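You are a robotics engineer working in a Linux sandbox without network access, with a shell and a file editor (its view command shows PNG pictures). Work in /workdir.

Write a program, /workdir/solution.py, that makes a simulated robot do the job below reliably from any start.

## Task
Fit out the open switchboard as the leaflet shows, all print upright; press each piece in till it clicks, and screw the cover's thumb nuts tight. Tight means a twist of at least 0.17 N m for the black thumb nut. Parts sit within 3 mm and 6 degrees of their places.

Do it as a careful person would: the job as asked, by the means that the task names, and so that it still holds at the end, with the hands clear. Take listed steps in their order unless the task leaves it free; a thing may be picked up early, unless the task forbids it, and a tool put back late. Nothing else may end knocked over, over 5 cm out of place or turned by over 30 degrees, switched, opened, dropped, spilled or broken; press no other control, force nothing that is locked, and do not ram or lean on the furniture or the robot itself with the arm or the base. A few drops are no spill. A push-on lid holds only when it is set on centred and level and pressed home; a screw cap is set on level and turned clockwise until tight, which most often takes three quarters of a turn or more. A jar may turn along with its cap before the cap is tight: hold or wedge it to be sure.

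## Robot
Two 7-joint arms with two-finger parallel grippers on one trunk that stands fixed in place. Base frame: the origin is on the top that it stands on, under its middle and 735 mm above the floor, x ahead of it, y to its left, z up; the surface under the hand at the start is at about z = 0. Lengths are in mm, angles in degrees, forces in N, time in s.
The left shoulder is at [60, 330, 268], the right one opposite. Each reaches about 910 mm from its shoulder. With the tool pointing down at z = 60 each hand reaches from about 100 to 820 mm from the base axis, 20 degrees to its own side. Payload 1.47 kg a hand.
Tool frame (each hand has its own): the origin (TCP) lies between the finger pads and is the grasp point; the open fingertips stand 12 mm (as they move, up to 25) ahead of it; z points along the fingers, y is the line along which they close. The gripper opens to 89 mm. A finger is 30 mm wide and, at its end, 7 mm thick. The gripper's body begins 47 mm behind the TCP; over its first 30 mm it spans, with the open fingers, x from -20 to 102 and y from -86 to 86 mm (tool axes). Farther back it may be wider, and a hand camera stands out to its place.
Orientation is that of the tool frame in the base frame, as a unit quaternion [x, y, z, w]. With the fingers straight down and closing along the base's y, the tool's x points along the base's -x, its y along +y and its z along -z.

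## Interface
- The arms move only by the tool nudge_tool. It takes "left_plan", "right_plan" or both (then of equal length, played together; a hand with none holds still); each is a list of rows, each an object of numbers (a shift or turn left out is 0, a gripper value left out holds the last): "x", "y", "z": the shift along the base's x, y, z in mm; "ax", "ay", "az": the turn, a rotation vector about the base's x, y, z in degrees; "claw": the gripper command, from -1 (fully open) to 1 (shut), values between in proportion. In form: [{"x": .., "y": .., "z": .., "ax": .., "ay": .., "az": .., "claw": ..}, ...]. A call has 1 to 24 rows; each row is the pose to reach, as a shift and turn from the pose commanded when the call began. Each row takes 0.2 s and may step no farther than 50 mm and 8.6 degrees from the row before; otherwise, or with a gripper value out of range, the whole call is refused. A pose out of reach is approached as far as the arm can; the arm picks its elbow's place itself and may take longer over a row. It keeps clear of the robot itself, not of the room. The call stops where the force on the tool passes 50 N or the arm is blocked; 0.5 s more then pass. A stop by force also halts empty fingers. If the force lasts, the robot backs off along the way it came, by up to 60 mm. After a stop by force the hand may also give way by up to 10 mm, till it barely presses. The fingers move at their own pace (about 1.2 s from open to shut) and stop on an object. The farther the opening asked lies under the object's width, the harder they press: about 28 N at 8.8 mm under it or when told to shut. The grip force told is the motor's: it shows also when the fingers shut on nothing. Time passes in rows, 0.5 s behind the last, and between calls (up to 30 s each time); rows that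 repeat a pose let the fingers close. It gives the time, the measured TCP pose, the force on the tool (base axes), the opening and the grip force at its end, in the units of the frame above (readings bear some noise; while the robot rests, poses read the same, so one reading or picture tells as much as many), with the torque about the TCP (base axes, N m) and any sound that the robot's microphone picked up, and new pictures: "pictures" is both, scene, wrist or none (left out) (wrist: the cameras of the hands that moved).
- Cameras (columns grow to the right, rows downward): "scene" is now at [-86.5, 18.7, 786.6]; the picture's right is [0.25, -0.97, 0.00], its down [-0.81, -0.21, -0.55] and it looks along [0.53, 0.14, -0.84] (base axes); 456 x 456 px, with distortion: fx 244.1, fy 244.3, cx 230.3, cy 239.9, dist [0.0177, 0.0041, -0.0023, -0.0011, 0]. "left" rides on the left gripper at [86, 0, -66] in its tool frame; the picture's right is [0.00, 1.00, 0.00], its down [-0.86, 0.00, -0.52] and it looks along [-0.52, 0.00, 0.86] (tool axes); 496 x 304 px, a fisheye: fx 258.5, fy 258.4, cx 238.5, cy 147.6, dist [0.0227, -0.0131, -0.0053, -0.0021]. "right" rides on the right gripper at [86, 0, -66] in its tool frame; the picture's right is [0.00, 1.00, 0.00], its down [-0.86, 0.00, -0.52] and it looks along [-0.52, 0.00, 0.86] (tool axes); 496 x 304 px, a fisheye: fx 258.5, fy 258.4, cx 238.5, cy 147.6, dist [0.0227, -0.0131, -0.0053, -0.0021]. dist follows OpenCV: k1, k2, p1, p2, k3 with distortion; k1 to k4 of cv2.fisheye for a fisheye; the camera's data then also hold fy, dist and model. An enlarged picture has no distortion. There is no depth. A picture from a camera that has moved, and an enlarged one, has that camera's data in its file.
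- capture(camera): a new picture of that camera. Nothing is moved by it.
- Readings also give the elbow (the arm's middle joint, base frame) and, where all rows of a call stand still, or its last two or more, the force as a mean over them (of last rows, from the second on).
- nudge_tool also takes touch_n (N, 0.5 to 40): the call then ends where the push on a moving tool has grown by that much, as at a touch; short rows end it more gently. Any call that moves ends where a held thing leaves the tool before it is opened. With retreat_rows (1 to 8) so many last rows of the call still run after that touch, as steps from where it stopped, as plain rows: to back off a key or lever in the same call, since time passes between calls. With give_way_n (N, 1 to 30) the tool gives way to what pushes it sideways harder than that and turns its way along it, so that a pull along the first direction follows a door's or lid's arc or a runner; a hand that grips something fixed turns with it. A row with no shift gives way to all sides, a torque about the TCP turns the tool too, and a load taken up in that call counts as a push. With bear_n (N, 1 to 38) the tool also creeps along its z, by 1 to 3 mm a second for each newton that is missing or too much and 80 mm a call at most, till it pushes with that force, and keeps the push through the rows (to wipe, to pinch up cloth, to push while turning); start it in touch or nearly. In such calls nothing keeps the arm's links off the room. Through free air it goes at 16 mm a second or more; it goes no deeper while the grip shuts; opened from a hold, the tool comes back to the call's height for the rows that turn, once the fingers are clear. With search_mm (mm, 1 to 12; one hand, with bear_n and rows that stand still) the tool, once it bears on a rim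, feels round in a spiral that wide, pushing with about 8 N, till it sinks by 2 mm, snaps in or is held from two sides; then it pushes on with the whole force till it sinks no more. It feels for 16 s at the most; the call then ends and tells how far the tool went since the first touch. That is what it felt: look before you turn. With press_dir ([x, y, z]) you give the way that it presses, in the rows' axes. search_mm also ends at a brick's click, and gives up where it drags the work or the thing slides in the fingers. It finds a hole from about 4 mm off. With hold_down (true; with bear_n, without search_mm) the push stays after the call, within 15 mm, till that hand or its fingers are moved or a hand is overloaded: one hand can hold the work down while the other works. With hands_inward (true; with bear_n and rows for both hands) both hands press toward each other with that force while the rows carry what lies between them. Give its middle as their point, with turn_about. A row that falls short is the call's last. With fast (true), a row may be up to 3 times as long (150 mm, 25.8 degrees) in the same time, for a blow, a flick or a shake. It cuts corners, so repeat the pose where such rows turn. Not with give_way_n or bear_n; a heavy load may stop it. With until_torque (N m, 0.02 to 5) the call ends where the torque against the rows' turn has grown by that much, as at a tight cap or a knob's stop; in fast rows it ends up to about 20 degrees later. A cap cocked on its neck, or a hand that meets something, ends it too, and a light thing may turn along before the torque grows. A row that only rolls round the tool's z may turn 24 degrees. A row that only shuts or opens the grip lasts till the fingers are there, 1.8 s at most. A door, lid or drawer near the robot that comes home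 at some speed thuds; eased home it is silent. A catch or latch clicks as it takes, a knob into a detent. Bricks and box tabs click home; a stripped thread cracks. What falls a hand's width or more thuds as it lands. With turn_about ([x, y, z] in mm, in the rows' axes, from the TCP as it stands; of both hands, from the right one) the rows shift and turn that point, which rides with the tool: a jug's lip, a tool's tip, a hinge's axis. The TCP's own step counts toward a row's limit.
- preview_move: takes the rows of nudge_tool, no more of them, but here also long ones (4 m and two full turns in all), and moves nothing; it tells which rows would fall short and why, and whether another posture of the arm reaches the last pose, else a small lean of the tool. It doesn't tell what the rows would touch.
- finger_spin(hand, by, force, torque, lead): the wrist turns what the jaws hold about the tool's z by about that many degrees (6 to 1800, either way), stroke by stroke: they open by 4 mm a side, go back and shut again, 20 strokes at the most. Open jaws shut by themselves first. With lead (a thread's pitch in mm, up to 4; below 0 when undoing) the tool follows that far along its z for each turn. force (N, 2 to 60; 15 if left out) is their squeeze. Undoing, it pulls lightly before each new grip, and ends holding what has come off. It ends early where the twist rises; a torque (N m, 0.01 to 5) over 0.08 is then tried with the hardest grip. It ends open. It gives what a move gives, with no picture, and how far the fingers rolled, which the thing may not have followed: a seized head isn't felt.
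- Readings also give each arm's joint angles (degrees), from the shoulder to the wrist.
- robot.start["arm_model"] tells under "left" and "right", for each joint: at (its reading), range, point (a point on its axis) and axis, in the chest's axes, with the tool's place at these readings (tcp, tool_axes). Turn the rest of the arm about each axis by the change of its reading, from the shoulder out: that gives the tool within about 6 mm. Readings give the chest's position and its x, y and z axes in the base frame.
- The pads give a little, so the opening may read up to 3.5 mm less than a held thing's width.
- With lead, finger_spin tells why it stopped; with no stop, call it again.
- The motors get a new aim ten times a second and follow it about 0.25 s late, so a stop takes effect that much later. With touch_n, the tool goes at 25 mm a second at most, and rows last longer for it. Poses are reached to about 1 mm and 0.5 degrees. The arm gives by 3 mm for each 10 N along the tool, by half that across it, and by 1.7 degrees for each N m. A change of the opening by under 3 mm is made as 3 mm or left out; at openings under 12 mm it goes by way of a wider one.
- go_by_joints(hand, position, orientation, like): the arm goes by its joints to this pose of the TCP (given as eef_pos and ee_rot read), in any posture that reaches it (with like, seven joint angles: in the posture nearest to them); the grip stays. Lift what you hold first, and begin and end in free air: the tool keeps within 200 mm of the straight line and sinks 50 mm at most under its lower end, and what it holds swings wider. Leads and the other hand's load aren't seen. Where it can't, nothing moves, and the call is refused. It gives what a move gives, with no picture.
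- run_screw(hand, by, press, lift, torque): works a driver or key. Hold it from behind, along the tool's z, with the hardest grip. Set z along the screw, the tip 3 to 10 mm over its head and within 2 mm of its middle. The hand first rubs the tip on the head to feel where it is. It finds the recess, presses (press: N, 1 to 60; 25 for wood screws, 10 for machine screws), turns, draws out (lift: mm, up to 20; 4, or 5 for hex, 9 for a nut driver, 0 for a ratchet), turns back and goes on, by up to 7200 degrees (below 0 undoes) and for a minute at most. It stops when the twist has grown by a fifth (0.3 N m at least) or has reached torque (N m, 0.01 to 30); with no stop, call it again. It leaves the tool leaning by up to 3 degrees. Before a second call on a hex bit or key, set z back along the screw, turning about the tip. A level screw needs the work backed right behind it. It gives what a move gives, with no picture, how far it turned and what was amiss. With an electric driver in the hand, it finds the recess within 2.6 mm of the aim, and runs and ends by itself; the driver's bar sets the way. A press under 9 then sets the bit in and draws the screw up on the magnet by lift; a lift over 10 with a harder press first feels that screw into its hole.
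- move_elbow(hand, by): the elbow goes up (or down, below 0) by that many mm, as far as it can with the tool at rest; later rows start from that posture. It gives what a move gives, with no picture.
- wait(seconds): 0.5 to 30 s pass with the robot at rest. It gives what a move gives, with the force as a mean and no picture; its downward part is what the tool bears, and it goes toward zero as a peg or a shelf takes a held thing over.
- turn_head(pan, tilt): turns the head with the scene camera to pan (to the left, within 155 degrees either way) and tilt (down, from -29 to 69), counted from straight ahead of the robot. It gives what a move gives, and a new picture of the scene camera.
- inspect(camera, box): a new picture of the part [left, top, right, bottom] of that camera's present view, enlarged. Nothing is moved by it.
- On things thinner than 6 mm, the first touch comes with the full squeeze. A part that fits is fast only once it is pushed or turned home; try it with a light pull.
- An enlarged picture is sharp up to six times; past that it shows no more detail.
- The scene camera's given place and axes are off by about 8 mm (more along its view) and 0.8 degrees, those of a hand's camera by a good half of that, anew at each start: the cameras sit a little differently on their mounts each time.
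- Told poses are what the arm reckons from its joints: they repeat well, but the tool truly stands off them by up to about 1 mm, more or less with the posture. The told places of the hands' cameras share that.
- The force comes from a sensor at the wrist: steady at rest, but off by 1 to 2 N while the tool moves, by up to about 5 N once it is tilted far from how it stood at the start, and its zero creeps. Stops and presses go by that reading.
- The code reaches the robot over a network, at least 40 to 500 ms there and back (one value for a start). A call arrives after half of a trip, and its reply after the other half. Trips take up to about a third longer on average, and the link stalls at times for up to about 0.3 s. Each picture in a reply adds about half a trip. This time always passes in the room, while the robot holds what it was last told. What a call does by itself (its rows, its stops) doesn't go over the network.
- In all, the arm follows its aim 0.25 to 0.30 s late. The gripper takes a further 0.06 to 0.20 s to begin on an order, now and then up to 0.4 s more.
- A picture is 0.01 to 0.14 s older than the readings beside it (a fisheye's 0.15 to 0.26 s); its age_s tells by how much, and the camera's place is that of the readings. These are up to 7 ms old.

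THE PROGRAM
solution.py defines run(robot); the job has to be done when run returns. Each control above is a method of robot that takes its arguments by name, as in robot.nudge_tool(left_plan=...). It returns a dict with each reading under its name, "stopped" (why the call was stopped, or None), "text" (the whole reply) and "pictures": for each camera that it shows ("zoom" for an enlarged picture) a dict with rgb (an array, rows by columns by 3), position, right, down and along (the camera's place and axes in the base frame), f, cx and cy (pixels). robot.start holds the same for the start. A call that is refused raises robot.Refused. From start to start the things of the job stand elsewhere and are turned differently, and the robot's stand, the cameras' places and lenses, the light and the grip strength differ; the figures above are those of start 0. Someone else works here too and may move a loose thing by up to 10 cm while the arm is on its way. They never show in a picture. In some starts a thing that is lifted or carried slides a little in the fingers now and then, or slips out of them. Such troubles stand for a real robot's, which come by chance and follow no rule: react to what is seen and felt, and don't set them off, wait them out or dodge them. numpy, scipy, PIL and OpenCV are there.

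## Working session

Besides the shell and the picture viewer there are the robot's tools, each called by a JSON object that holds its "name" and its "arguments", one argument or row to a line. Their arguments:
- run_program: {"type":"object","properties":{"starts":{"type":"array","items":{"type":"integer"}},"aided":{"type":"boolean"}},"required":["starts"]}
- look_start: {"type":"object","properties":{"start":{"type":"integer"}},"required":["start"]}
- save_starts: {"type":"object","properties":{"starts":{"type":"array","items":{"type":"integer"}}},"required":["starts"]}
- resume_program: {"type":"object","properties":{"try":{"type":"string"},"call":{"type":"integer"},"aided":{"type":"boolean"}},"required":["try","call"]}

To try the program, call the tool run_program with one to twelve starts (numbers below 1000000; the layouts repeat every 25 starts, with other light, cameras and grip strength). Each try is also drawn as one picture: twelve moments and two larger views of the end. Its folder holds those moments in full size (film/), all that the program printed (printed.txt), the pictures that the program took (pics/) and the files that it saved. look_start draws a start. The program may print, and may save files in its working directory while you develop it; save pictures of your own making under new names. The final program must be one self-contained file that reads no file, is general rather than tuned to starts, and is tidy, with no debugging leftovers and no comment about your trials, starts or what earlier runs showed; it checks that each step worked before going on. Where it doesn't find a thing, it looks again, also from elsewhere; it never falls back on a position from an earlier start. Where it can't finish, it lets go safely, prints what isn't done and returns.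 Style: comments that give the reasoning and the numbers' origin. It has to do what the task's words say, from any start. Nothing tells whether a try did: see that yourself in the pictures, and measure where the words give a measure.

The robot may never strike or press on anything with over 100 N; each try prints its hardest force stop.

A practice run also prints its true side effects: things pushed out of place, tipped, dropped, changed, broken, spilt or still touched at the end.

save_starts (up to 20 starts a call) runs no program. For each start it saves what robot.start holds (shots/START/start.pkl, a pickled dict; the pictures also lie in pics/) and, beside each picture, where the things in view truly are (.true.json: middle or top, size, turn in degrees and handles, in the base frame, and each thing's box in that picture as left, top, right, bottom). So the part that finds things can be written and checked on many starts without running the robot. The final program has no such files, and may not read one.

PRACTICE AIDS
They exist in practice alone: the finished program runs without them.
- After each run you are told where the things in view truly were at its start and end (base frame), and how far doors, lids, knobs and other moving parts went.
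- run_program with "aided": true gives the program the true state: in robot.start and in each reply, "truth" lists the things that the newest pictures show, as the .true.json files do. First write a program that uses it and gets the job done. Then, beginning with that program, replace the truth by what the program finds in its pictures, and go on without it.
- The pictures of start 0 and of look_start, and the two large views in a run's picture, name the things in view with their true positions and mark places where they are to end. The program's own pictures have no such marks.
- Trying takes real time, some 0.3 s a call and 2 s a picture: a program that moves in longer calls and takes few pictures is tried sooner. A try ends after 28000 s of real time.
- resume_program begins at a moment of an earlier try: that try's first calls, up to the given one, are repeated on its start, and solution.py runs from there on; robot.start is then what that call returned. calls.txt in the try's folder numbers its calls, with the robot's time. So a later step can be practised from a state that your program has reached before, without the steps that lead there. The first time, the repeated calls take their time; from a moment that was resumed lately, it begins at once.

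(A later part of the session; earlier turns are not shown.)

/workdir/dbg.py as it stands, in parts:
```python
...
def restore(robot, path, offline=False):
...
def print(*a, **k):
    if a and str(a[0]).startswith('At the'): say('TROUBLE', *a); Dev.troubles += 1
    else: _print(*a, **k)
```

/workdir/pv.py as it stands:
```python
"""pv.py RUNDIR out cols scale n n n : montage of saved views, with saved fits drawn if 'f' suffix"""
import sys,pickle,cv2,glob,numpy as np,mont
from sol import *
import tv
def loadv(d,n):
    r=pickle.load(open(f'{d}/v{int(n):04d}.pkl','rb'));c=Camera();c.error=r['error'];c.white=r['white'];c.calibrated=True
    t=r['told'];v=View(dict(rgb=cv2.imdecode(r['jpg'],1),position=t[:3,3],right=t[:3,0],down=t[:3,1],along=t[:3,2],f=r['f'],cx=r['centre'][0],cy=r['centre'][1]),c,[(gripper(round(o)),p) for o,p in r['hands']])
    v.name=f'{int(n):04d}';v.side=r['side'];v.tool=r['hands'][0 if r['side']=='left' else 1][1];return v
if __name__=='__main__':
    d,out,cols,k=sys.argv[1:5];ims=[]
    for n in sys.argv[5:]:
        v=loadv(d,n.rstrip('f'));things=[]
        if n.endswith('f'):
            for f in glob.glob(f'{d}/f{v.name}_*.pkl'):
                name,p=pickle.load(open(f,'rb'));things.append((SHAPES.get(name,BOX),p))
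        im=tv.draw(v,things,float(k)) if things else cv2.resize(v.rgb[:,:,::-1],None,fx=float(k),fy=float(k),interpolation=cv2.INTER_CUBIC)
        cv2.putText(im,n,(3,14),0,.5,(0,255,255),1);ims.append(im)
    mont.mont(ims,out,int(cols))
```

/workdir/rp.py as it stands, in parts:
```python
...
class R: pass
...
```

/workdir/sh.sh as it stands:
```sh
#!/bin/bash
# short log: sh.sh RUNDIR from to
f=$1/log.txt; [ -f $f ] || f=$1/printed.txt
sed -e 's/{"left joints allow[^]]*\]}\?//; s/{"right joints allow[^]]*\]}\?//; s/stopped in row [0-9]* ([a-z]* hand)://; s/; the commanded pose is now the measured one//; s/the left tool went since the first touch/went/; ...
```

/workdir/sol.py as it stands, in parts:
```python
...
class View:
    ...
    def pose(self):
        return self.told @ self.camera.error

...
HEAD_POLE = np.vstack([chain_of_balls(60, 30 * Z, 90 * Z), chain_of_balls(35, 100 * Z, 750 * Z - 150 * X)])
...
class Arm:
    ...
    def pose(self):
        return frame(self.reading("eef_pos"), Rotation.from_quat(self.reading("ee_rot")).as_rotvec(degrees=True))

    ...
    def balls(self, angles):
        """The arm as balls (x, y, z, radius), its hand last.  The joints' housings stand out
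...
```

```bash
cd /workdir && ./sh.sh runs/029_start24 125 175 260
```

```text
[125] search 1s missing [] cover [771. 567. 11.] [0 0 1] 0.68; cartridge [606. 229. 7.] [-1 0 0] 0.01; cartridge [295. -5. 7.] [-1 0 0] 0.01; nut [649. 282. 8.] [0 0 1] 1.00; blank [367. 424. 9.] [1 0 0] 0.06; leakage switch [357. 30. 18.] [1 0 0] 0.22; blue b
[125] PICK entry plate left [324.7 -97.4 17.1] score 2.00 merit 1.00 w 10 o 24 z [ -0. 0. -10.]
[126] t241 go_by_ r [ 354.2 -329.6 354.5] [-601.8 -382.2 354.5] F [0.3, 0.0, -0.1] o 72.8 g 0.0 
[127] t243 go_by_ l [324.6 -97.9 134.2] [-458.6 -197.6 134.2] F [0.4, -0.4, -0.1] o 24.0 g 0.0 
[128] t244 l {'open': 24.0} [324.5 -97.7 134. ] [-458.5 -197.4 134. ] F [0.5, 0.1, -0.1] o 24.0 g 0.1 
[130] t249 l T8 [324.5 -97.6 34. ] [-458.4 -197.4 34. ] F [0.4, -0.2, 0.2] o 24.0 g 0.1 
[130] miss [ 0. 0.1 -0.6] [ 0.3 0. -0. ]
[131] t250 l {'open': 0.0} [324.5 -97.7 34.1] [-458.5 -197.4 34.1] F [0.5, -0.1, 0.2] o 10.0 g 28.0 
[132] t251 l [324.6 -97.7 135.1] [-458.4 -197.5 135.1] F [0.5, -0.1, 0.0] o 10.0 g 27.5 
[132] INSERT entry plate real 448 cpu 28
[133] t254 go_by_ l [444.2 430.3 134.4] [ -0.1 90.6 134.4] F [0.4, -0.3, 0.1] o 10.0 g 27.4 
[134] sight entry plate 0.88 col 0.91 tool on piece [ 0.8 -0.8 0.1] [-0. 0.2 -0.3]
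[134] fit aim box 0.63 shift [-0.5 -0.3 0.1] turn [ 0. 0. -0.1]
[135] t257 l T8 [443.7 431.3 102.3] [ 0.3 91.6 102.3] F [0.5, -0.1, 0.2] o 10.0 g 28.4 
[135] miss [-0.2 -0.1 -0.2] [-0. 0.2 -0.3]
[136] sight entry plate 0.86 col 0.90 tool on piece [ 0.6 -1.1 0.4] [-0. 0.5 -0.3]
[136] fit aim box 0.69 shift [0.1 0.2 0. ] turn [ 0. 0. -0.]
[137] t260 l T5 [443.9 432.1 52.3] [ 1. 92.1 52.3] F [0.6, -0.1, 1.0] o 10.0 g 27.6 TOUCH 
[137] miss [0.3 0.5 2.9] [-0.2 -0. 0.3]
[138] t263 l {'bear_n': 10, 'give_way_n': 2} [444.1 432.2 52.1] [ 1.2 92. 52.1] F [-1.8, -0.4, 9.3] o 10.0 g 28.1 
[139] t265 l {'bear_n': 1, 'give_way_n': 1} [443.1 431.5 52.2] [-0. 92.2 52.2] F [0.3, -0.4, 3.0] o 10.0 g 27.8 
[140] t266 l {'open': 19.0} [443.4 431.9 51.7] [ 0.5 92.3 51.7] F [0.5, -0.3, 0.3] o 19.6 g 0.1 
[141] t267 l [442.7 431.6 133.7] [ -0.2 92.6 133.7] F [0.4, 0.1, 0.0] o 19.6 g 0.1 
[142] fit is_home box 0.67 shift [-0. -0.1 -0.2] turn [ 0. 0. -0.]
[142] fit is_home entry plate 0.84 shift [-0.1 0.2 1.2] turn [-0. 0. 0.3]
[142] PICK main switch right [149.6 225.9 17.8] score 1.51 merit 0.61 w 80.0 o 89.0 z [ -0. -0. -10.]
[143] t271 go_by_ l [358.1 157.8 589.3] [-253.8 -40.8 589.3] F [0.4, -0.4, 0.2] o 19.6 g 0.0 
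[144] t273 go_by_ r [142.1 230.3 133.8] [-355. 163.3 133.8] F [0.2, -0.4, 0.3] o 72.8 g 0.1 
[145] t274 r {'open': 89.0} [142.4 230.6 134. ] [-354.6 163.3 134. ] F [0.2, 0.1, 0.4] o 88.8 g 0.0 
[146] check main switch 0.79 col 0.95 [-2.3 2.3 0. ] [-0. -0. 0.]
[147] t279 r T8 [140.9 231.8 37. ] [-354.8 165.2 37. ] F [0.1, 0.0, 0.5] o 88.8 g 0.0 
[147] miss [ 0.3 -0.7 -0.2] [-0. -0.1 -0.1]
[148] t281 r {'open': 0.0} [141.2 232.5 37.7] [-354.1 165.5 37.7] F [0.1, 0.2, 0.5] o 80.0 g 27.7 
[149] t283 r [141. 232.3 131.8] [-354.4 165.5 131.8] F [0.3, -0.1, -1.8] o 80.0 g 27.9 
[150] t283 r [141. 232.3 131.5] [-354.4 165.5 131.5] F [0.2, -0.2, -1.7] o 80.0 g 27.6 
[150] TROUBLE At the main switch: the right hand stopped short: None.
[151] t284 r [141. 232.5 131.9] [-354.2 165.6 131.9] F [0.3, -0.2, -1.7] o 80.0 g 27.4 
[152] t285 r [141. 232.5 131.8] [-354.2 165.6 131.8] F [0.1, -0.2, -1.7] o 80.0 g 27.5 
[152] TROUBLE At the main switch: the right hand stopped short: None.
[153] t286 r [141. 232.5 131.8] [-354.2 165.6 131.8] F [0.2, -0.2, -1.7] o 80.0 g 27.4 
[154] t287 r [141. 232.5 131.9] [-354.2 165.6 131.9] F [0.1, -0.3, -1.8] o 80.0 g 27.5 
[154] TROUBLE At the main switch: the right hand stopped short: None.
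[155] t288 r [141. 232.5 131.9] [-354.2 165.6 131.9] F [0.2, -0.2, -1.7] o 80.0 g 27.6 
[156] t288 r [141. 232.5 131.8] [-354.2 165.6 131.8] F [0.2, -0.2, -1.9] o 80.0 g 27.6 
[156] TROUBLE At the main switch: the right hand stopped short: None.
[157] t289 r [141. 232.5 131.9] [-354.2 165.6 131.9] F [0.2, -0.3, -1.7] o 80.0 g 27.3 
[158] t290 r [141. 232.5 131.9] [-354.2 165.6 131.9] F [0.2, -0.3, -1.5] o 80.0 g 27.8 
[158] TROUBLE At the main switch: the right hand stopped short: None.
[159] t291 r [141. 232.5 131.9] [-354.2 165.6 131.9] F [0.2, -0.3, -1.6] o 80.0 g 27.6 
[160] t292 r [141. 232.5 131.9] [-354.2 165.6 131.9] F [0.2, -0.2, -1.7] o 80.0 g 27.5 
[160] TROUBLE At the main switch: the right hand stopped short: None.
[161] t292 r [141. 232.5 131.9] [-354.2 165.6 131.9] F [0.2, -0.3, -1.8] o 80.0 g 27.3 
[162] t293 r [141. 232.5 131.9] [-354.2 165.6 131.9] F [0.0, -0.3, -1.7] o 80.0 g 27.1 
[162] TROUBLE At the main switch: the right hand stopped short: None.
[163] t294 r [141. 232.5 131.9] [-354.2 165.6 131.9] F [0.1, -0.3, -1.6] o 80.0 g 27.1 
[164] t295 r [141. 232.5 131.9] [-354.2 165.6 131.9] F [0.1, -0.4, -1.7] o 80.0 g 27.2 
[164] TROUBLE At the main switch: the right hand stopped short: None.
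[165] t296 r [141. 232.5 131.8] [-354.2 165.6 131.8] F [0.1, -0.4, -1.6] o 80.0 g 27.4 
[166] t297 r [141. 232.5 131.8] [-354.2 165.6 131.8] F [0.2, -0.4, -1.6] o 80.0 g 27.7 
[166] TROUBLE At the main switch: the right hand stopped short: None.
[167] t297 r [141. 232.5 131.8] [-354.2 165.6 131.8] F [0.1, -0.2, -1.7] o 80.0 g 27.7 
[168] t298 r [141. 232.5 131.8] [-354.2 165.6 131.8] F [0.2, -0.3, -1.7] o 80.0 g 27.6 
[168] TROUBLE At the main switch: the right hand stopped short: None.
[169] t299 r [141. 232.5 131.8] [-354.2 165.6 131.8] F [0.2, -0.3, -1.7] o 80.0 g 27.0 
[170] t300 r [141. 232.5 131.8] [-354.2 165.6 131.8] F [0.1, -0.1, -1.6] o 80.0 g 27.4 
[170] TROUBLE At the main switch: the right hand stopped short: None.
[171] t301 r [141. 232.5 131.8] [-354.2 165.6 131.8] F [0.3, -0.2, -1.7] o 80.0 g 27.6 
[172] t302 r [141. 232.5 131.8] [-354.2 165.6 131.8] F [0.2, -0.2, -1.7] o 80.0 g 27.5 
[172] TROUBLE At the main switch: the right hand stopped short: None.
[173] t302 r [141. 232.5 131.8] [-354.2 165.6 131.8] F [0.0, -0.4, -1.5] o 80.0 g 27.4 
[174] t303 r [141. 232.5 131.9] [-354.2 165.6 131.9] F [0.1, -0.4, -1.7] o 80.0 g 27.6 
[174] TROUBLE At the main switch: the right hand stopped short: None.
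[175] t304 r [141. 232.5 131.9] [-354.2 165.6 131.9] F [0.2, -0.2, -1.5] o 80.0 g 27.5 
```

```bash
cd /workdir && grep -E "TROUBLE|LOOKAR|FALLEN|DRAG|PUTDOWN|sure|SURVEY" runs/029_start22/log.txt | cut -c1-220; for s in 18 21 22; do echo $s $(grep -c snap runs/029_start$s/log.txt); done
```

```text
[0] SURVEY
[46] sure blue bar 0.19
[53] PUTDOWN
[87] sure green bar 0.24
[90] TROUBLE At the green bar: it found no way there; nothing moved.
[90] TROUBLE At the green bar: it found no way there; nothing moved.
[96] PUTDOWN
[172] sure leakage switch 2.26
[191] TROUBLE At the leakage switch: the leakage switch sits badly in the fingers.
[191] PUTDOWN
[219] PUTDOWN
[243] sure cartridge 0.32
[265]   t637 nudge_ l {'bear_n': 8, 'search_mm': 2} [484.2 341.1 103.1] [-36.8  -2.2 103.1] F [-0.4, 0.7, 0.0] o 38.5 g 28.1 stopped in row 11 (left hand): it sank and bears again, or is held from two sides; the commande
[272] sure cartridge 0.17
[278] PUTDOWN
[281]   t679 nudge_ l {'touch_n': 4} [359.4  48.7  80.6] [-331.8 -120.7   80.6] F [0.7, 0.2, 0.4] o 24.8 g 1.6 stopped in row 2 (left hand): the held thing left the tool; the commanded pose is now the measured one 
[281] TROUBLE At the cartridge: the cartridge has left the fingers.
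[282] LOOKAROUND [360.2  47.7  62.4]
[295] sure cartridge 0.22
[302]   t724 go_by_ r  [330.9  81.3 129.7] [-328.9  -77.5  129.7] F [-0.1, -0.3, 0.3] o 15.7 g 1.9 stopped (right hand): the held thing left the tool; the commanded pose is now the measured one {'heard': 'thud'}
[302] TROUBLE At the cartridge: the cartridge has left the fingers.
[303] LOOKAROUND [335.   84.5 112.3]
[317] sure cartridge 0.32
[339]   t814 nudge_ l {'bear_n': 8, 'search_mm': 2} [495.2 353.6 107.7] [-20.2  -1.1 107.7] F [0.4, 0.5, 0.4] o 38.5 g 27.6 stopped in row 12 (left hand): it sank and bears again, or is held from two sides; the commanded
[350]   t838 nudge_ l  [464.9  43.5 168.6] [-260.9 -199.   168.6] F [0.4, 0.2, 0.0] o 28.7 g 1.2 stopped in row 4 (left hand): the held thing left the tool; the commanded pose is now the measured one 
[350] TROUBLE At the green breaker: the green breaker has left the fingers.
[351] LOOKAROUND [458.1  39.1 137.6]
[384] PUTDOWN
[444] PUTDOWN
[539] sure blank 0.13
[567] sure blank 0.11
[574]   t1643 nudge_ r  [148.9 126.2 126.7] [-425.8   82.9  126.7] F [0.4, -0.4, 0.2] o 0.0 g 12.6 stopped in row 4 (right hand): the held thing left the tool; the commanded pose is now the measured one 
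[574] TROUBLE At the blank: the blank has left the fingers.
[576] LOOKAROUND [148.8 126.  108. ]
[590] sure blank 0.10
18 15
21 15
22 15
```

View /workdir/runs/029_start24/film.png

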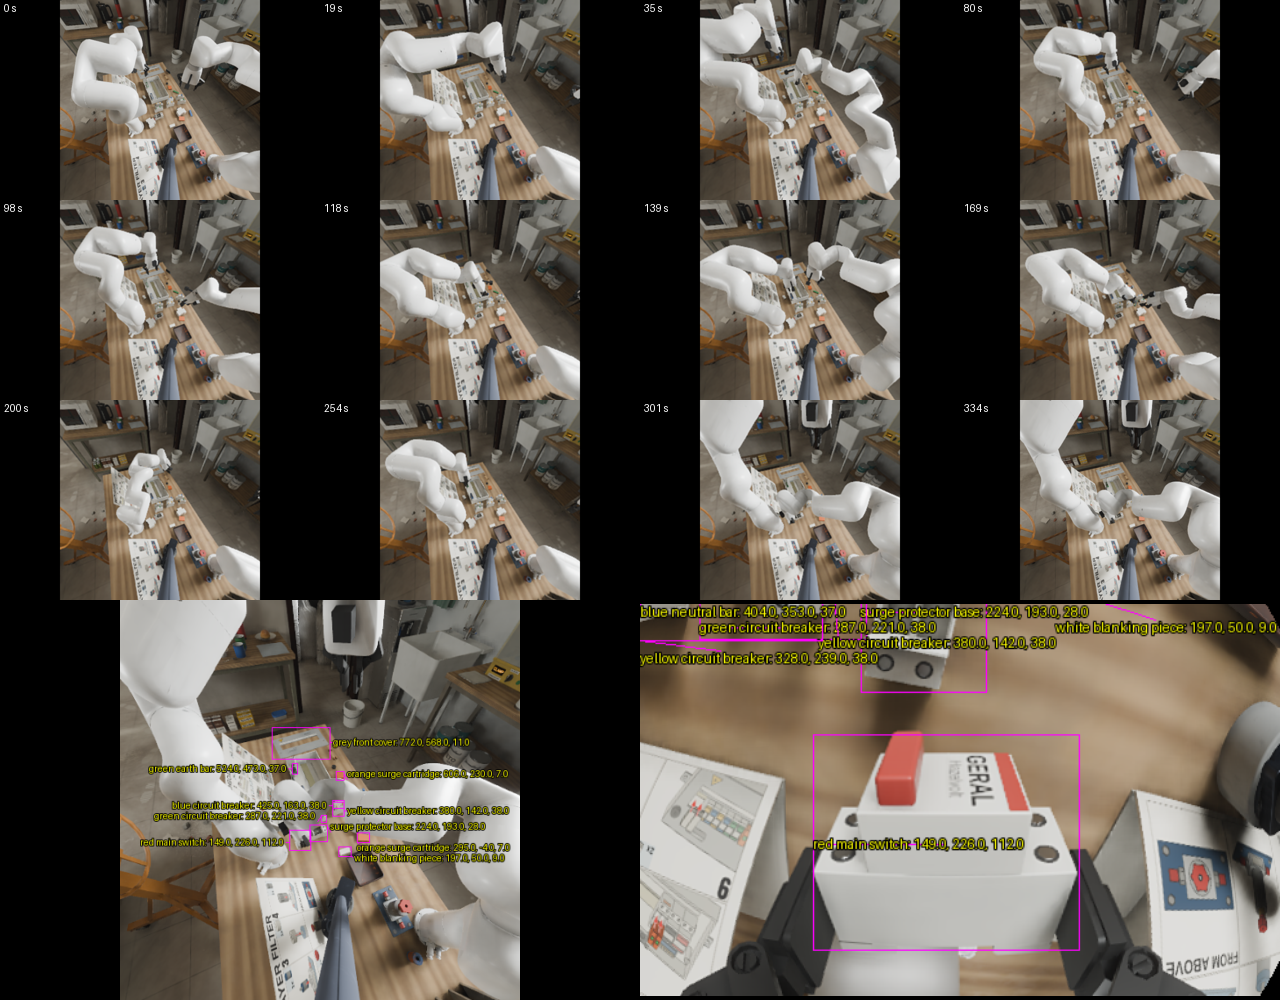

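```bash
cd /workdir && ls runs/029_start24 | grep -v '^[vf]0' | head -60 | tr '\n' ' '; sed -n 145,155p runs/029_start24/calls.txt | cut -c1-400; cat > t38.py <<'P'
from rp import *
d='runs/029_start24'
for n in (142,148,150):
    job=restore(R(),f'{d}/s{n:04d}.pkl',True); l,r=job.rig.arms
    print(n,l.angles,r.angles,r.pose[:3,3],r.pose[:3,0])
    A,B=r.balls(r.angles),l.balls(l.angles)
    D=cdist(A[:,:3],B[:,:3])-A[:,3:]-B[:,3]; i,j=np.unravel_index(D.argmin(),D.shape); print('  other',D.min(),A[i],B[j])
    B=HEAD_POLE; D=cdist(A[:,:3],B[:,:3])-A[:,3:]-B[:,3]; i,j=np.unravel_index(D.argmin(),D.shape); print('  pole',D.min(),A[i],B[j])
    print(job.rig.last.get('text'))
P
python3 t38.py
```

```text
calls.txt film film.png log.txt pics printed.txt s0041.pkl s0045.pkl s0050.pkl s0060.pkl s0072.pkl s0074.pkl s0079.pkl s0088.pkl s0100.pkl s0105.pkl s0111.pkl s0114.pkl s0125.pkl s0131.pkl s0142.pkl s0148.pkl s0150.pkl s0152.pkl s0154.pkl s0156.pkl s0158.pkl s0160.pkl s0162.pkl s0164.pkl s0166.pkl s0168.pkl s0170.pkl s0172.pkl s0174.pkl s0176.pkl s0178.pkl s0180.pkl s0182.pkl s0184.pkl s0186.pkl s0188.pkl s0190.pkl s0192.pkl s0194.pkl s0196.pkl s0198.pkl s0200.pkl s0202.pkl s0204.pkl solution.py start.pkl 145 274.4 s nudge_tool
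146 274.5 s inspect
147 279.2 s nudge_tool
148 281.2 s nudge_tool
149 282.6 s nudge_tool
150 283.4 s nudge_tool
151 284.3 s nudge_tool
152 285.1 s nudge_tool
153 285.9 s nudge_tool
154 286.8 s nudge_tool
155 287.6 s nudge_tool
142 [-13.1  -6.6  -1.7 141.3  -0.4  44.5  31. ] [ -1.6 -38.    1.1 129.9   0.8  85.1 117.4] [ 354.4 -329.3  354.3] [-0.5 -0.9 -0. ]
  other 412.0981978467669 [  62.1 -257.7  268.1   53. ] [ 76.2 260.2 268.1  53. ]
  pole 188.3105022796824 [  62.1 -257.7  268.1   53. ] [-30.   0. 230.  35.]
time_s: 267.2
left_eef_pos: [442.7, 431.6, 133.7]
left_ee_rot: [0.922, 0.387, 0.007, 0.0]
left_ft_force: [0.4, 0.1, 0.0]
left_moment: [0.01, 0.05, 0.0]
left_opening: 19.6
left_grasp_force: 0.1
left_joint angles: [-13.1, -6.6, -1.7, 141.3, -0.4, 44.5, 31.0]
left_elbow: [77.9, 335.9, 565.1]
right_eef_pos: [354.4, -329.3, 354.3]
right_ee_rot: [-0.513, 0.858, -0.012, 0.023]
right_ft_force: [0.2, 0.1, 0.2]
right_moment: [-0.01, 0.03, 0.01]
right_opening: 72.8
right_grasp_force: 0.0
right_joint angles: [-1.6, -38.0, 1.1, 129.9, 0.8, 85.1, 117.4]
right_elbow: [-78.8, -324.9, 531.1]
left joints allow a turn about the tool's z of: [210.0, -140.0]
chest position: [-0.0, 0.3, 268.1]
chest axes: [[1.0, 0.0, 0.0], [0.0, 1.0, 0.0], [0.0, 0.0, 1.0]]
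head pan, tilt: [23.7, 56.7]
148 [ 28.1 -11.9   1.4  67.9   0.3 115.2  30.9] [ 80.7  33.2   1.2 104.3  -0.7  42.6 114.9] [141.2 232.5  37.7] [ 0.8 -0.5 -0. ]
  other 8.41255685218242 [115.7 249.4 137.5  30. ] [ 59.9 330.3 134.1  60. ]
  pole 98.96893999203837 [112.2  14.1 443.   53. ] [-70.    0.  403.3  35. ]
time_s: 281.2
left_eef_pos: [358.6, 158.2, 589.1]
left_ee_rot: [0.997, 0.011, 0.067, 0.038]
left_ft_force: [0.4, -0.4, 0.2]
left_mean force: [0.48, -0.45, 0.11]
left_moment: [0.09, 0.05, 0.0]
left_opening: 19.6
left_grasp_force: 0.1
left_joint angles: [28.1, -11.9, 1.4, 67.9, 0.3, 115.2, 30.9]
left_elbow: [50.9, 333.0, 566.3]
right_eef_pos: [141.2, 232.5, 37.7]
right_ee_rot: [0.96, -0.281, -0.001, 0.002]
right_ft_force: [0.1, 0.2, 0.5]
right_mean force: [0.17, -0.17, 0.54]
right_moment: [-0.05, 0.0, 0.02]
right_opening: 80.0
right_grasp_force: 27.7
right_joint angles: [80.7, 33.2, 1.2, 104.3, -0.7, 42.6, 114.9]
right_elbow: [92.0, -127.9, 484.9]
right joints allow a turn about the tool's z of: [70.0, -20.0]
chest position: [-0.0, 0.3, 268.1]
chest axes: [[1.0, 0.0, 0.0], [0.0, 1.0, 0.0], [0.0, 0.0, 1.0]]
head pan, tilt: [23.7, 56.7]
150 [ 28.1 -11.9   1.4  67.9   0.3 115.2  30.9] [ 80.4  24.3   1.6 101.1  -0.6  54.8 114.9] [141.  232.3 131.5] [ 0.8 -0.5 -0. ]
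  other 9.033510639979454 [115.4 248.7 231.4  30. ] [ 59.9 330.3 223.4  60. ]
  pole 107.22859208259581 [111.5  13.  482.2  53. ] [-80.    0.  446.7  35. ]
time_s: 283.4
left_eef_pos: [358.6, 158.3, 589.1]
left_ee_rot: [0.997, 0.011, 0.067, 0.038]
left_ft_force: [0.6, -0.5, 0.0]
left_moment: [0.1, 0.08, -0.01]
left_opening: 19.6
left_grasp_force: 0.0
left_joint angles: [28.1, -11.9, 1.4, 67.9, 0.3, 115.2, 30.9]
left_elbow: [50.9, 333.0, 566.3]
right_eef_pos: [141.0, 232.3, 131.5]
right_ee_rot: [0.96, -0.281, -0.001, 0.002]
right_ft_force: [0.2, -0.2, -1.7]
right_moment: [0.03, 0.05, 0.01]
right_opening: 80.0
right_grasp_force: 27.6
right_joint angles: [80.4, 24.3, 1.6, 101.1, -0.6, 54.8, 114.9]
right_elbow: [87.0, -164.2, 513.9]
right hand out of reach, approached as far as the arm can: row 1 (row 1: the arm would meet the other arm; short by 5.0 mm and 0.0 degrees)
right joints allow a turn about the tool's z of: [0.0, 0.0]
chest position: [-0.0, 0.3, 268.1]
chest axes: [[1.0, 0.0, 0.0], [0.0, 1.0, 0.0], [0.0, 0.0, 1.0]]
head pan, tilt: [23.7, 56.7]
```

```bash
cd /workdir && ./sh.sh runs/029_start22 80 104 260; ./sh.sh runs/029_start22 172 225 200 | grep -v "miss"
```

```text
[80] t188 l T5 [404. 353.2 61.5] [-84.9 63.1 61.5] F [-0.1, 0.5, 1.0] o 10.8 g 27.2 TOUCH 
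[80] miss [-0.1 -0. 3.9] [-0.4 -0.2 0.3]
[81] t191 l {'bear_n': 10, 'give_way_n': 2} [404.9 353.1 61.3] [-84.4 62.3 61.3] F [-1.7, 1.0, 10.7] o 10.8 g 27.5 
[82] t193 l {'bear_n': 20, 'give_way_n': 2} [404.4 353.1 60.4] [-84.7 62.7 60.4] F [-1.0, -0.4, 18.1] o 10.8 g 27.5 {'heard': 'snap'}
[83] t196 l {'bear_n': 1, 'give_way_n': 1} [404.4 353.1 60.4] [-84.7 62.7 60.4] F [0.6, 0.5, 0.1] o 10.8 g 27.6 
[84] t197 l {'open': 20.0} [404.3 353.2 59.2] [-84.7 62.8 59.2] F [-0.2, 0.5, -0.1] o 19.6 g 0.1 
[85] t199 l [404.1 353.2 134.7] [-84.9 63. 134.7] F [0.0, 0.7, 0.1] o 19.6 g 0.0 
[86] t205 go_by_ l [243.8 436.7 270.5] [-139.2 235.4 270.5] F [-0.2, 0.3, -0.1] o 19.6 g 0.1 
[87] sure green bar 0.24
[87] PICK green bar right [202.9 324. 5.5] score 1.64 merit 0.64 w 21.1 o 35.1 z [ 0. 0. -10.]
[88] t210 go_by_ l [455.5 474. 380.9] [ 36.9 112.1 380.9] F [-0.2, 0.6, -0.3] o 19.6 g 0.0 
[88] go_by_joints REFUSED it found no way there; nothing moved
[89] t212 go_by_ r [453. -12. 318.2] [-308.5 -229.8 318.2] F [0.5, 0.3, 0.2] o 72.8 g 0.1 
[89] go_by_joints REFUSED it found no way there; nothing moved
[90] t214 go_by_ r [376.9 179.9 241.9] [-226.6 -40.3 241.9] F [0.6, 0.6, 0.5] o 72.8 g 0.1 
[90] go_by_joints REFUSED it found no way there; nothing moved
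[90] TROUBLE At the green bar: it found no way there; nothing moved.
[90] PICK green bar right [202.9 324. 5.5] score 0.86 merit -0.14 w 21.1 o 35.1 z [ 0. 0. -10.]
[90] go_by_joints REFUSED it found no way there; nothing moved
[90] TROUBLE At the green bar: it found no way there; nothing moved.
[90] PICK green bar right [202.9 324. 5.5] score 0.86 merit -0.14 w 21.1 o 35.1 z [ 0. 0. -10.]
[91] t219 go_by_ r [218.7 318.4 134.1] [-240.6 169.5 134.1] F [-0.8, 0.3, 1.1] o 72.8 g 0.1 
[92] t221 r {'open': 35.1} [218.2 318.3 134.3] [-241. 169.8 134.3] F [0.5, 0.1, 0.5] o 34.6 g 0.0 
[94] t227 r T8 [219.1 318.1 26.7] [-240.5 169. 26.7] F [0.2, -0.1, 0.6] o 34.6 g 0.0 
[94] miss [-0.2 -0. -0.3] [ 0.1 -0. 0. ]
[95] t229 r {'open': 0.0} [219.1 318.1 27. ] [-240.5 169. 27. ] F [0.2, -0.2, 0.7] o 22.0 g 28.0 
[96] t231 r [218.8 317.8 126.3] [-240.9 169. 126.3] F [0.3, 0.1, 0.4] o 22.0 g 27.7 
[96] PUTDOWN
[97] sight green bar 0.88 col 0.94 tool on piece [-0.6 0.8 0.3] [ 0.3 -0.5 -0. ]
[98] t237 go_by_ r [344.5 72.6 126.4] [-325.4 -93.3 126.4] F [0.2, 0.0, 0.4] o 22.0 g 28.2 
[99] t243 r T4 [344.5 73. 27.2] [-325.1 -93. 27.2] F [0.3, -0.2, 1.2] o 22.0 g 27.7 TOUCH 
[99] miss [-0.2 0. 3.8] [-0. 0. 0.3]
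[100] t244 r {'open': 30.1} [344.4 73. 27. ] [-325.2 -92.9 27. ] F [0.2, -0.3, 0.5] o 30.1 g 0.0 
[101] t246 r [343.1 73.4 133.4] [-325.8 -91.7 133.4] F [0.1, -0.2, 0.5] o 30.1 g 0.1 
[101] PICK green bar right [359.8 72. 5.5] score 1.27 merit 0.27 w 64.0 o 78.0 z [ 0. -0. -10.]
[102] t249 go_by_ r [359.3 80.1 133.8] [-309.6 -98.5 133.8] F [0.1, 0.1, 0.5] o 30.1 g 0.1 
[103] t251 r {'open': 78.0} [359.5 80.1 133.8] [-309.5 -98.6 133.8] F [0.1, 0.1, 0.5] o 77.7 g 0.0 
[172] sure leakage switch 2.26
[172] PICK leakage switch right [358.8 -74.6 17.8] score 1.51 merit 0.61 w 80.0 o 89.0 z [ -0. 0. -10.]
[173] t414 go_by_ r [355.2 -67.2 134.3] [-416.7 -199.7 134.3] F [0.0, -0.3, 0.2] o 88.9 g 0.1 
[174] t415 r {'open': 89.0} [355.3 -67.3 134.3] [-416.7 -199.9 134.3] F [-0.1, -0.4, 0.3] o 88.9 g 0.2 
[176] t421 r T8 [355.3 -68.2 36.6] [-417.3 -200.5 36.6] F [-0.4, -0.2, 0.0] o 88.9 g 0.1 
[177] t423 r {'open': 0.0} [355.2 -68.2 36.6] [-417.4 -200.4 36.6] F [0.2, 0.2, 0.3] o 80.1 g 27.8 
[178] t425 r [355.3 -69. 137. ] [-417.9 -201.1 137. ] F [-0.1, -0.1, -1.3] o 80.1 g 27.7 
[178] HANDOVER
[179] t429 go_by_ r [345.3 44.4 171.7] [-344.8 -113.8 171.7] F [-0.4, -0.5, -1.3] o 80.1 g 27.4 
[180] t431 go_by_ r [360.1 69.3 146.6] [-316.7 -106.7 146.6] F [-0.4, 0.0, -1.0] o 80.1 g 27.9 
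[181] t436 go_by_ l [360.6 173.5 226. ] [-242.7 -33.3 226. ] F [-0.2, -1.5, 0.8] o 53.5 g 0.0 
[182] t438 l {'open': 56.8} [360.5 173.5 225.8] [-242.8 -33.3 225.8] F [-0.2, -1.5, 0.7] o 56.3 g 0.1 
[183] sight leakage switch 0.86 col 0.70 tool on piece [1.4 1. 0.4] [ 0.2 0.2 -0.2]
[184] t444 l T8 [359.2 109.2 161.9] [-289.1 -77.8 161.9] F [-0.4, -1.5, 0.8] o 56.3 g 0.0 
[185] t446 l {'open': 0.0} [359.5 109.1 161.7] [-289. -78.1 161.7] F [1.5, -2.4, 0.8] o 44.8 g 27.4 
[186] t447 r {'open': 89.0} [360.3 68.9 146.5] [-316.9 -107.1 146.5] F [0.2, -0.1, 0.3] o 88.9 g 0.0 
[187] t449 r [359.8 18.9 195.8] [-352.6 -142.1 195.8] F [0.1, 0.1, 0.7] o 88.9 g 0.0 
[187] INSERT leakage switch real 736 cpu 38
[188] t451 go_by_ r [ 354.8 -329.9 354.3] [-602.7 -385.2 354.3] F [0.4, -0.1, 0.6] o 88.9 g 0.1 
[189] t454 go_by_ l [413.1 195.5 195.6] [-190. -54.9 195.6] F [-0.1, -0.6, -1.4] o 44.8 g 27.8 
[190] t458 go_by_ l [458.7 318.4 169.7] [-70.9 -0.2 169.7] F [-0.1, 0.4, -1.8] o 44.8 g 27.9 
[191] sight leakage switch 0.76 col 0.87 tool on piece [ 2. -0.4 -6.4] [-0.3 1.5 0.1]
[191] TROUBLE At the leakage switch: the leakage switch sits badly in the fingers.
[191] PUTDOWN
[192] sight leakage switch 0.77 col 0.88 tool on piece [ 1.3 -0.5 -6.7] [-0.2 2.6 0.1]
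[193] t461 go_by_ l [312.8 -0.6 176.3] [-399.6 -122.6 176.3] F [0.1, 0.6, -1.9] o 44.8 g 27.1 
[194] t467 l T4 [313.1 -0.5 75. ] [-399.3 -122.8 75. ] F [0.1, 0.5, -1.5] o 44.8 g 27.1 TOUCH 
[195] t468 l {'open': 53.8} [313.2 -0.7 75.2] [-399.4 -123. 75.2] F [-0.1, 0.5, 0.2] o 53.5 g 0.0 
[196] t470 l [315.9 0.4 144.4] [-396.7 -124.1 144.4] F [-0.1, 0.7, -0.2] o 53.5 g 0.1 
[196] PICK leakage switch left [312.4 0.1 37.2] score 2.00 merit 1.00 w 44.8 o 58.8 z [ 0. 0. -10.]
[197] t471 go_by_ l [313.6 0.1 139.3] [-398.5 -122.7 139.3] F [0.1, 1.0, 0.1] o 53.5 g 0.1 
[198] t472 l {'open': 58.8} [314. -0. 139.2] [-398.3 -123.1 139.2] F [-0.1, 0.7, 0.0] o 58.4 g 0.0 
[200] t477 l T8 [312.6 0.4 69. ] [-399. -121.8 69. ] F [-0.2, 0.4, 0.0] o 58.4 g 0.0 
[201] t479 l {'open': 0.0} [312.7 0.2 69.5] [-399.1 -122. 69.5] F [-0.1, 0.5, 0.3] o 44.8 g 27.0 
[202] t481 l [311.9 0.7 168.9] [-399.3 -121.1 168.9] F [-0.1, 0.8, -1.8] o 44.8 g 26.9 
[202] INSERT leakage switch real 774 cpu 38
[203] t484 go_by_ l [458.1 316.8 168.8] [-72.4 -0.9 168.8] F [0.0, 0.5, -1.7] o 44.8 g 27.3 
[204] sight leakage switch 0.83 col 0.89 tool on piece [ 0.7 -0.8 -1.2] [ 0.3 0.3 -0.1]
[204] fit aim box 0.66 shift [-0.3 -0.3 0.3] turn [ 0. -0.1 0. ]
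[205] t490 l T8 [460.5 319.9 98.6] [-68.5 -0.4 98.6] F [0.1, 0.6, -1.7] o 44.8 g 27.7 
[206] sight leakage switch 0.75 col 0.76 tool on piece [ 0.9 -0.6 -1.7] [ 0.2 0.7 -0. ]
[206] fit aim box 0.66 shift [-0.5 -0.2 -0.2] turn [ 0. -0. 0.]
[207] t492 l T5 [458.7 317.2 77.8] [-71.7 -1.1 77.8] F [-0.1, 0.5, -1.1] o 44.8 g 27.4 TOUCH 
[208] t495 l {'bear_n': 10, 'give_way_n': 2} [458.7 317.3 77.4] [-71.6 -1. 77.4] F [-1.6, -0.2, 7.4] o 44.8 g 27.9 
[209] t498 l {'bear_n': 20, 'give_way_n': 2} [457.9 316.3 76.4] [-72.9 -1.2 76.4] F [-0.7, 0.8, 17.2] o 44.8 g 27.3 {'heard': 'snap'}
[210] t500 l {'bear_n': 1, 'give_way_n': 1} [457.8 316.3 76.4] [-73. -1.1 76.4] F [1.8, 0.7, -2.4] o 44.8 g 27.4 
[211] t502 l {'open': 53.8} [457.8 316.3 76.4] [-73. -1.1 76.4] F [0.0, 0.6, 0.0] o 53.5 g 0.0 
[212] t503 l [456.5 317. 146.8] [-73.4 0.3 146.8] F [-0.1, 0.5, 0.1] o 53.5 g 0.0 
[212] PICK surge base right [225.7 207. 28. ] score 2.00 merit 1.00 w 35.6 o 49.6 z [ -0. 0. -10.]
[213] t506 go_by_ l [455.7 474.5 380.8] [ 37.4 112.3 380.8] F [-0.1, 0.4, -0.1] o 53.5 g 0.1 
[214] t512 go_by_ r [225.2 207.3 134. ] [-314.5 86.3 134. ] F [-0.2, -0.6, 0.3] o 88.9 g 0.1 
[215] t514 r {'open': 49.6} [225.5 207.2 133.9] [-314.4 86. 133.9] F [-0.3, -0.1, 0.2] o 50.0 g 0.1 
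[217] t520 r T8 [226.8 205.5 30.7] [-314.7 83.9 30.7] F [-0.1, -0.3, 0.4] o 50.0 g 0.0 
[218] t522 r {'open': 0.0} [226.8 205.6 30.7] [-314.6 84. 30.7] F [0.1, 0.1, 1.0] o 35.7 g 27.8 
[219] t524 r [226.8 205.8 132. ] [-314.5 84.1 132. ] F [0.6, -0.3, -0.4] o 35.7 g 27.8 
[219] PUTDOWN
[220] sight surge base 0.85 col 0.97 tool on piece [-0. 0.2 -1.1] [0.2 0.3 0. ]
[221] t529 go_by_ r [360.1 48.8 131.7] [-331.2 -121.2 131.7] F [0.0, -0.5, 0.0] o 35.7 g 27.8 
[222] t534 r T4 [360.9 49.1 30.9] [-330.4 -121.5 30.9] F [-0.2, -0.1, 1.5] o 35.7 g 27.3 TOUCH 
[223] t536 r {'open': 44.6} [360.8 49. 30.8] [-330.6 -121.5 30.8] F [-0.2, -0.1, 0.9] o 45.1 g 0.2 
[224] t537 r [360.6 48.6 134.4] [-331. -121.7 134.4] F [0.2, -0.1, 1.0] o 45.1 g 0.0 
[224] PICK surge base left [360.6 48.4 28. ] score 2.00 merit 1.00 w 45 o 59 z [ 0. 0. -10.]
[225] t539 go_by_ r [ 354.8 -330.1 354.9] [-602.9 -385.3 354.9] F [0.2, -0.5, 1.0] o 45.1 g 0.1 
```

```bash
cd /workdir && ./sh.sh runs/029_start22 266 304 200 | grep -v "miss"; ./sh.sh runs/029_start22 344 352 200 | grep -v "miss"; ./sh.sh runs/029_start22 566 576 200 | grep -v "miss"
```

```text
[266] t639 l {'bear_n': 10, 'give_way_n': 2} [484.2 341.3 98.1] [-36.6 -2.1 98.1] F [-1.0, 1.5, 8.4] o 38.5 g 28.2 
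[267] t642 l {'bear_n': 20, 'give_way_n': 2} [483.9 341.7 91.5] [-36.6 -1.6 91.5] F [-1.2, 0.4, 17.3] o 38.5 g 27.9 {'heard': 'snap'}
[268] t644 l {'bear_n': 1, 'give_way_n': 1} [482.9 341. 91.9] [-37.8 -1.4 91.9] F [2.7, -1.5, -0.1] o 38.5 g 27.3 
[269] t646 l {'open': 47.8} [482.3 341.7 91.4] [-37.7 -0.4 91.4] F [0.4, 0.3, 0.2] o 47.6 g 0.1 
[270] t647 l [482.4 342. 161.2] [-37.4 -0.3 161.2] F [0.4, 0.4, 0.3] o 47.6 g 0.0 
[271] t655 go_by_ l [690.9 373.9 271.3] [ 132.6 -125.2 271.3] F [0.2, -0.3, 0.5] o 47.6 g 0.0 
[272] sure cartridge 0.17
[272] PICK cartridge left [647.6 261. 6.9] score 2.00 merit 1.00 w 49.8 o 63.8 z [ 0. 0. -10.]
[273] t661 go_by_ l [647.6 261.3 134.2] [ 22.3 -174.2 134.2] F [0.5, 0.3, 0.3] o 47.6 g 0.0 
[274] t662 l {'open': 63.8} [647.7 261.2 134.1] [ 22.3 -174.3 134.1] F [0.5, 0.3, 0.3] o 63.7 g 0.1 
[276] t669 l T8 [647.5 261.3 24. ] [ 22.3 -174.1 24. ] F [0.4, 0.4, 0.1] o 63.7 g 0.1 
[277] t671 l {'open': 0.0} [647.7 261.3 24.3] [ 22.4 -174.2 24.3] F [0.2, 0.5, 0.3] o 50.0 g 27.1 
[278] t673 l [647.5 260.4 124.4] [ 21.6 -174.7 124.4] F [0.4, 0.3, -0.4] o 50.0 g 27.1 
[278] PUTDOWN
[279] sight cartridge 0.95 col 0.77 tool on piece [ 0.8 -1. -1.1] [0.4 0.7 0.3]
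[280] t676 go_by_ l [360. 49.3 125.7] [-330.9 -120.7 125.7] F [0.4, 0.3, -0.1] o 50.0 g 27.3 
[281] t679 l T4 [359.4 48.7 80.6] [-331.8 -120.7 80.6] F [0.7, 0.2, 0.4] o 24.8 g 1.6 the held thing left the tool 
[281] TROUBLE At the cartridge: the cartridge has left the fingers.
[282] t680 l [359.7 48.8 150.3] [-331.5 -120.9 150.3] F [0.2, 0.3, -0.1] o 0.0 g 22.1 
[282] LOOKAROUND [360.2 47.7 62.4]
[283] t683 go_by_ l [378.3 91.7 306.7] [-288. -103.7 306.7] F [0.3, 0.6, -0.1] o 0.0 g 21.9 
[285] t685 go_by_ l [274.7 58.6 297.3] [-384.7 -53.8 297.3] F [0.4, 0.5, -0.3] o 0.0 g 21.3 
[287] t692 go_by_ l [320. 22.2 306.5] [-378.4 -111.6 306.5] F [0.3, 0.2, 0.0] o 0.0 g 21.9 
[289] t695 go_by_ l [371.8 1.5 306. ] [-356.4 -162.9 306. ] F [0.4, 0.1, 0.3] o 0.0 g 22.3 
[291] t698 go_by_ l [407.7 44.7 306.4] [-300.5 -157.7 306.4] F [0.4, 0.2, 0.1] o 0.0 g 22.3 
[293] t702 go_by_ l [455.3 474. 380.9] [ 36.8 112.2 380.9] F [0.6, 0.3, 0.1] o 0.0 g 22.0 
[294] t706 go_by_ r [478.9 49.9 271.4] [-246.4 -204.4 271.4] F [-0.2, -0.6, 0.2] o 58.8 g 0.0 
[295] sure cartridge 0.22
[295] PICK cartridge right [359.8 49.4 6.9] score 1.70 merit 1.00 w 49.8 o 56.8 z [ -0. 0. -10.]
[296] t710 go_by_ r [359.9 49.4 134.2] [-330.9 -120.6 134.2] F [0.0, -0.7, 0.5] o 58.8 g 0.1 
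[297] t712 r {'open': 56.8} [359.7 49.2 133.8] [-331.2 -120.6 133.8] F [0.0, -0.5, 0.6] o 56.0 g 0.1 
[299] t718 r T8 [359.4 48.7 25.1] [-331.8 -120.7 25.1] F [-0.1, -0.5, -0.2] o 56.0 g 0.0 
[300] t720 r {'open': 0.0} [359.3 48.7 25.2] [-331.9 -120.7 25.2] F [-0.5, -0.3, 0.3] o 50.0 g 27.1 
[301] t722 r [359.3 48.5 124.7] [-332. -120.8 124.7] F [0.3, -0.1, -0.2] o 50.0 g 27.0 
[301] HANDOVER
[302] t724 go_by_ r [330.9 81.3 129.7] [-328.9 -77.5 129.7] F [-0.1, -0.3, 0.3] o 15.7 g 1.9 stopped (right hand): the held thing left the tool {'heard': 'thud'}
[302] TROUBLE At the cartridge: the cartridge has left the fingers.
[303] t725 r [315.2 68.4 196.6] [-349.1 -75.5 196.6] F [-0.2, -0.2, -0.1] o 0.0 g 22.8 
[303] LOOKAROUND [335. 84.5 112.3]
[304] t728 go_by_ r [ 354.4 -330.5 354.1] [-603.4 -385.3 354.1] F [-0.1, 0.0, 0.1] o 0.0 g 22.8 
[344] t824 l [493.4 353.6 166.8] [-21.4 0.1 166.8] F [0.3, 0.1, -0.1] o 47.6 g 0.0 
[344] PICK green breaker left [458.3 39.7 37.2] score 2.00 merit 1.00 w 44.8 o 58.8 z [ 0. 0. -10.]
[345] t827 go_by_ l [466.1 45.7 139.6] [-258.5 -198.3 139.6] F [0.4, -0.1, 0.2] o 47.6 g 0.0 
[346] t830 l {'open': 58.8} [465.4 44.6 139.5] [-259.7 -198.6 139.5] F [0.5, -0.1, 0.4] o 58.4 g 0.1 
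[348] t834 l T8 [464.8 43.4 68.2] [-261. -199. 68.2] F [0.5, -0.1, 0.3] o 58.4 g 0.1 
[349] t836 l {'open': 0.0} [464.9 43.5 68.5] [-260.9 -199. 68.5] F [0.5, 0.0, 0.4] o 44.8 g 26.8 
[350] t838 l [464.9 43.5 168.6] [-260.9 -199. 168.6] F [0.4, 0.2, 0.0] o 28.7 g 1.2 the held thing left the tool 
[350] TROUBLE At the green breaker: the green breaker has left the fingers.
[351] t839 l [465. 43.6 239.2] [-260.7 -199. 239.2] F [0.4, 0.0, 0.2] o 0.0 g 22.6 
[351] LOOKAROUND [458.1 39.1 137.6]
[352] t844 go_by_ l [484.4 78.2 307. ] [-222.5 -188.3 307. ] F [0.4, 0.0, 0.3] o 0.0 g 22.3 
[566] t1626 go_by_ r [223.5 34.7 273.1] [-437.8 -34.5 273.1] F [0.1, -0.1, 0.1] o 31.8 g 0.2 
[567] sure blank 0.11
[567] PICK blank right [148.7 126.6 8.5] score 2.00 merit 1.00 w 23.0 o 37.0 z [ -0. 0. -10.]
[568] t1629 go_by_ l [358.3 157.8 589.8] [-255.4 -42.8 589.8] F [0.2, -0.1, -0.5] o 53.9 g 0.1 
[569] t1632 go_by_ r [149.2 127.4 134.3] [-424.8 83.5 134.3] F [0.3, -0.5, -0.1] o 31.8 g 0.1 
[570] t1634 r {'open': 37.0} [149. 127.4 134.3] [-424.9 83.7 134.3] F [0.3, -0.4, -0.1] o 36.8 g 0.1 
[572] t1640 r T8 [149. 126.5 27.2] [-425.5 83.1 27.2] F [-0.1, -0.2, 0.5] o 36.8 g 0.0 
[573] t1641 r {'open': 0.0} [149. 126.6 27.5] [-425.5 83.1 27.5] F [-0.1, -0.2, 0.8] o 23.1 g 27.9 
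[574] t1643 r [148.9 126.2 126.7] [-425.8 82.9 126.7] F [0.4, -0.4, 0.2] o 0.0 g 12.6 the held thing left the tool 
[574] TROUBLE At the blank: the blank has left the fingers.
[575] t1645 r {'open': 9.0} [148.8 126.3 126.7] [-425.8 83.1 126.7] F [0.3, -0.4, 0.1] o 10.1 g 0.1 
[576] t1646 r [149.2 126.2 196.5] [-425.6 82.7 196.5] F [0.2, -0.3, 0.0] o 10.1 g 0.0 
[576] LOOKAROUND [148.8 126. 108. ]
```

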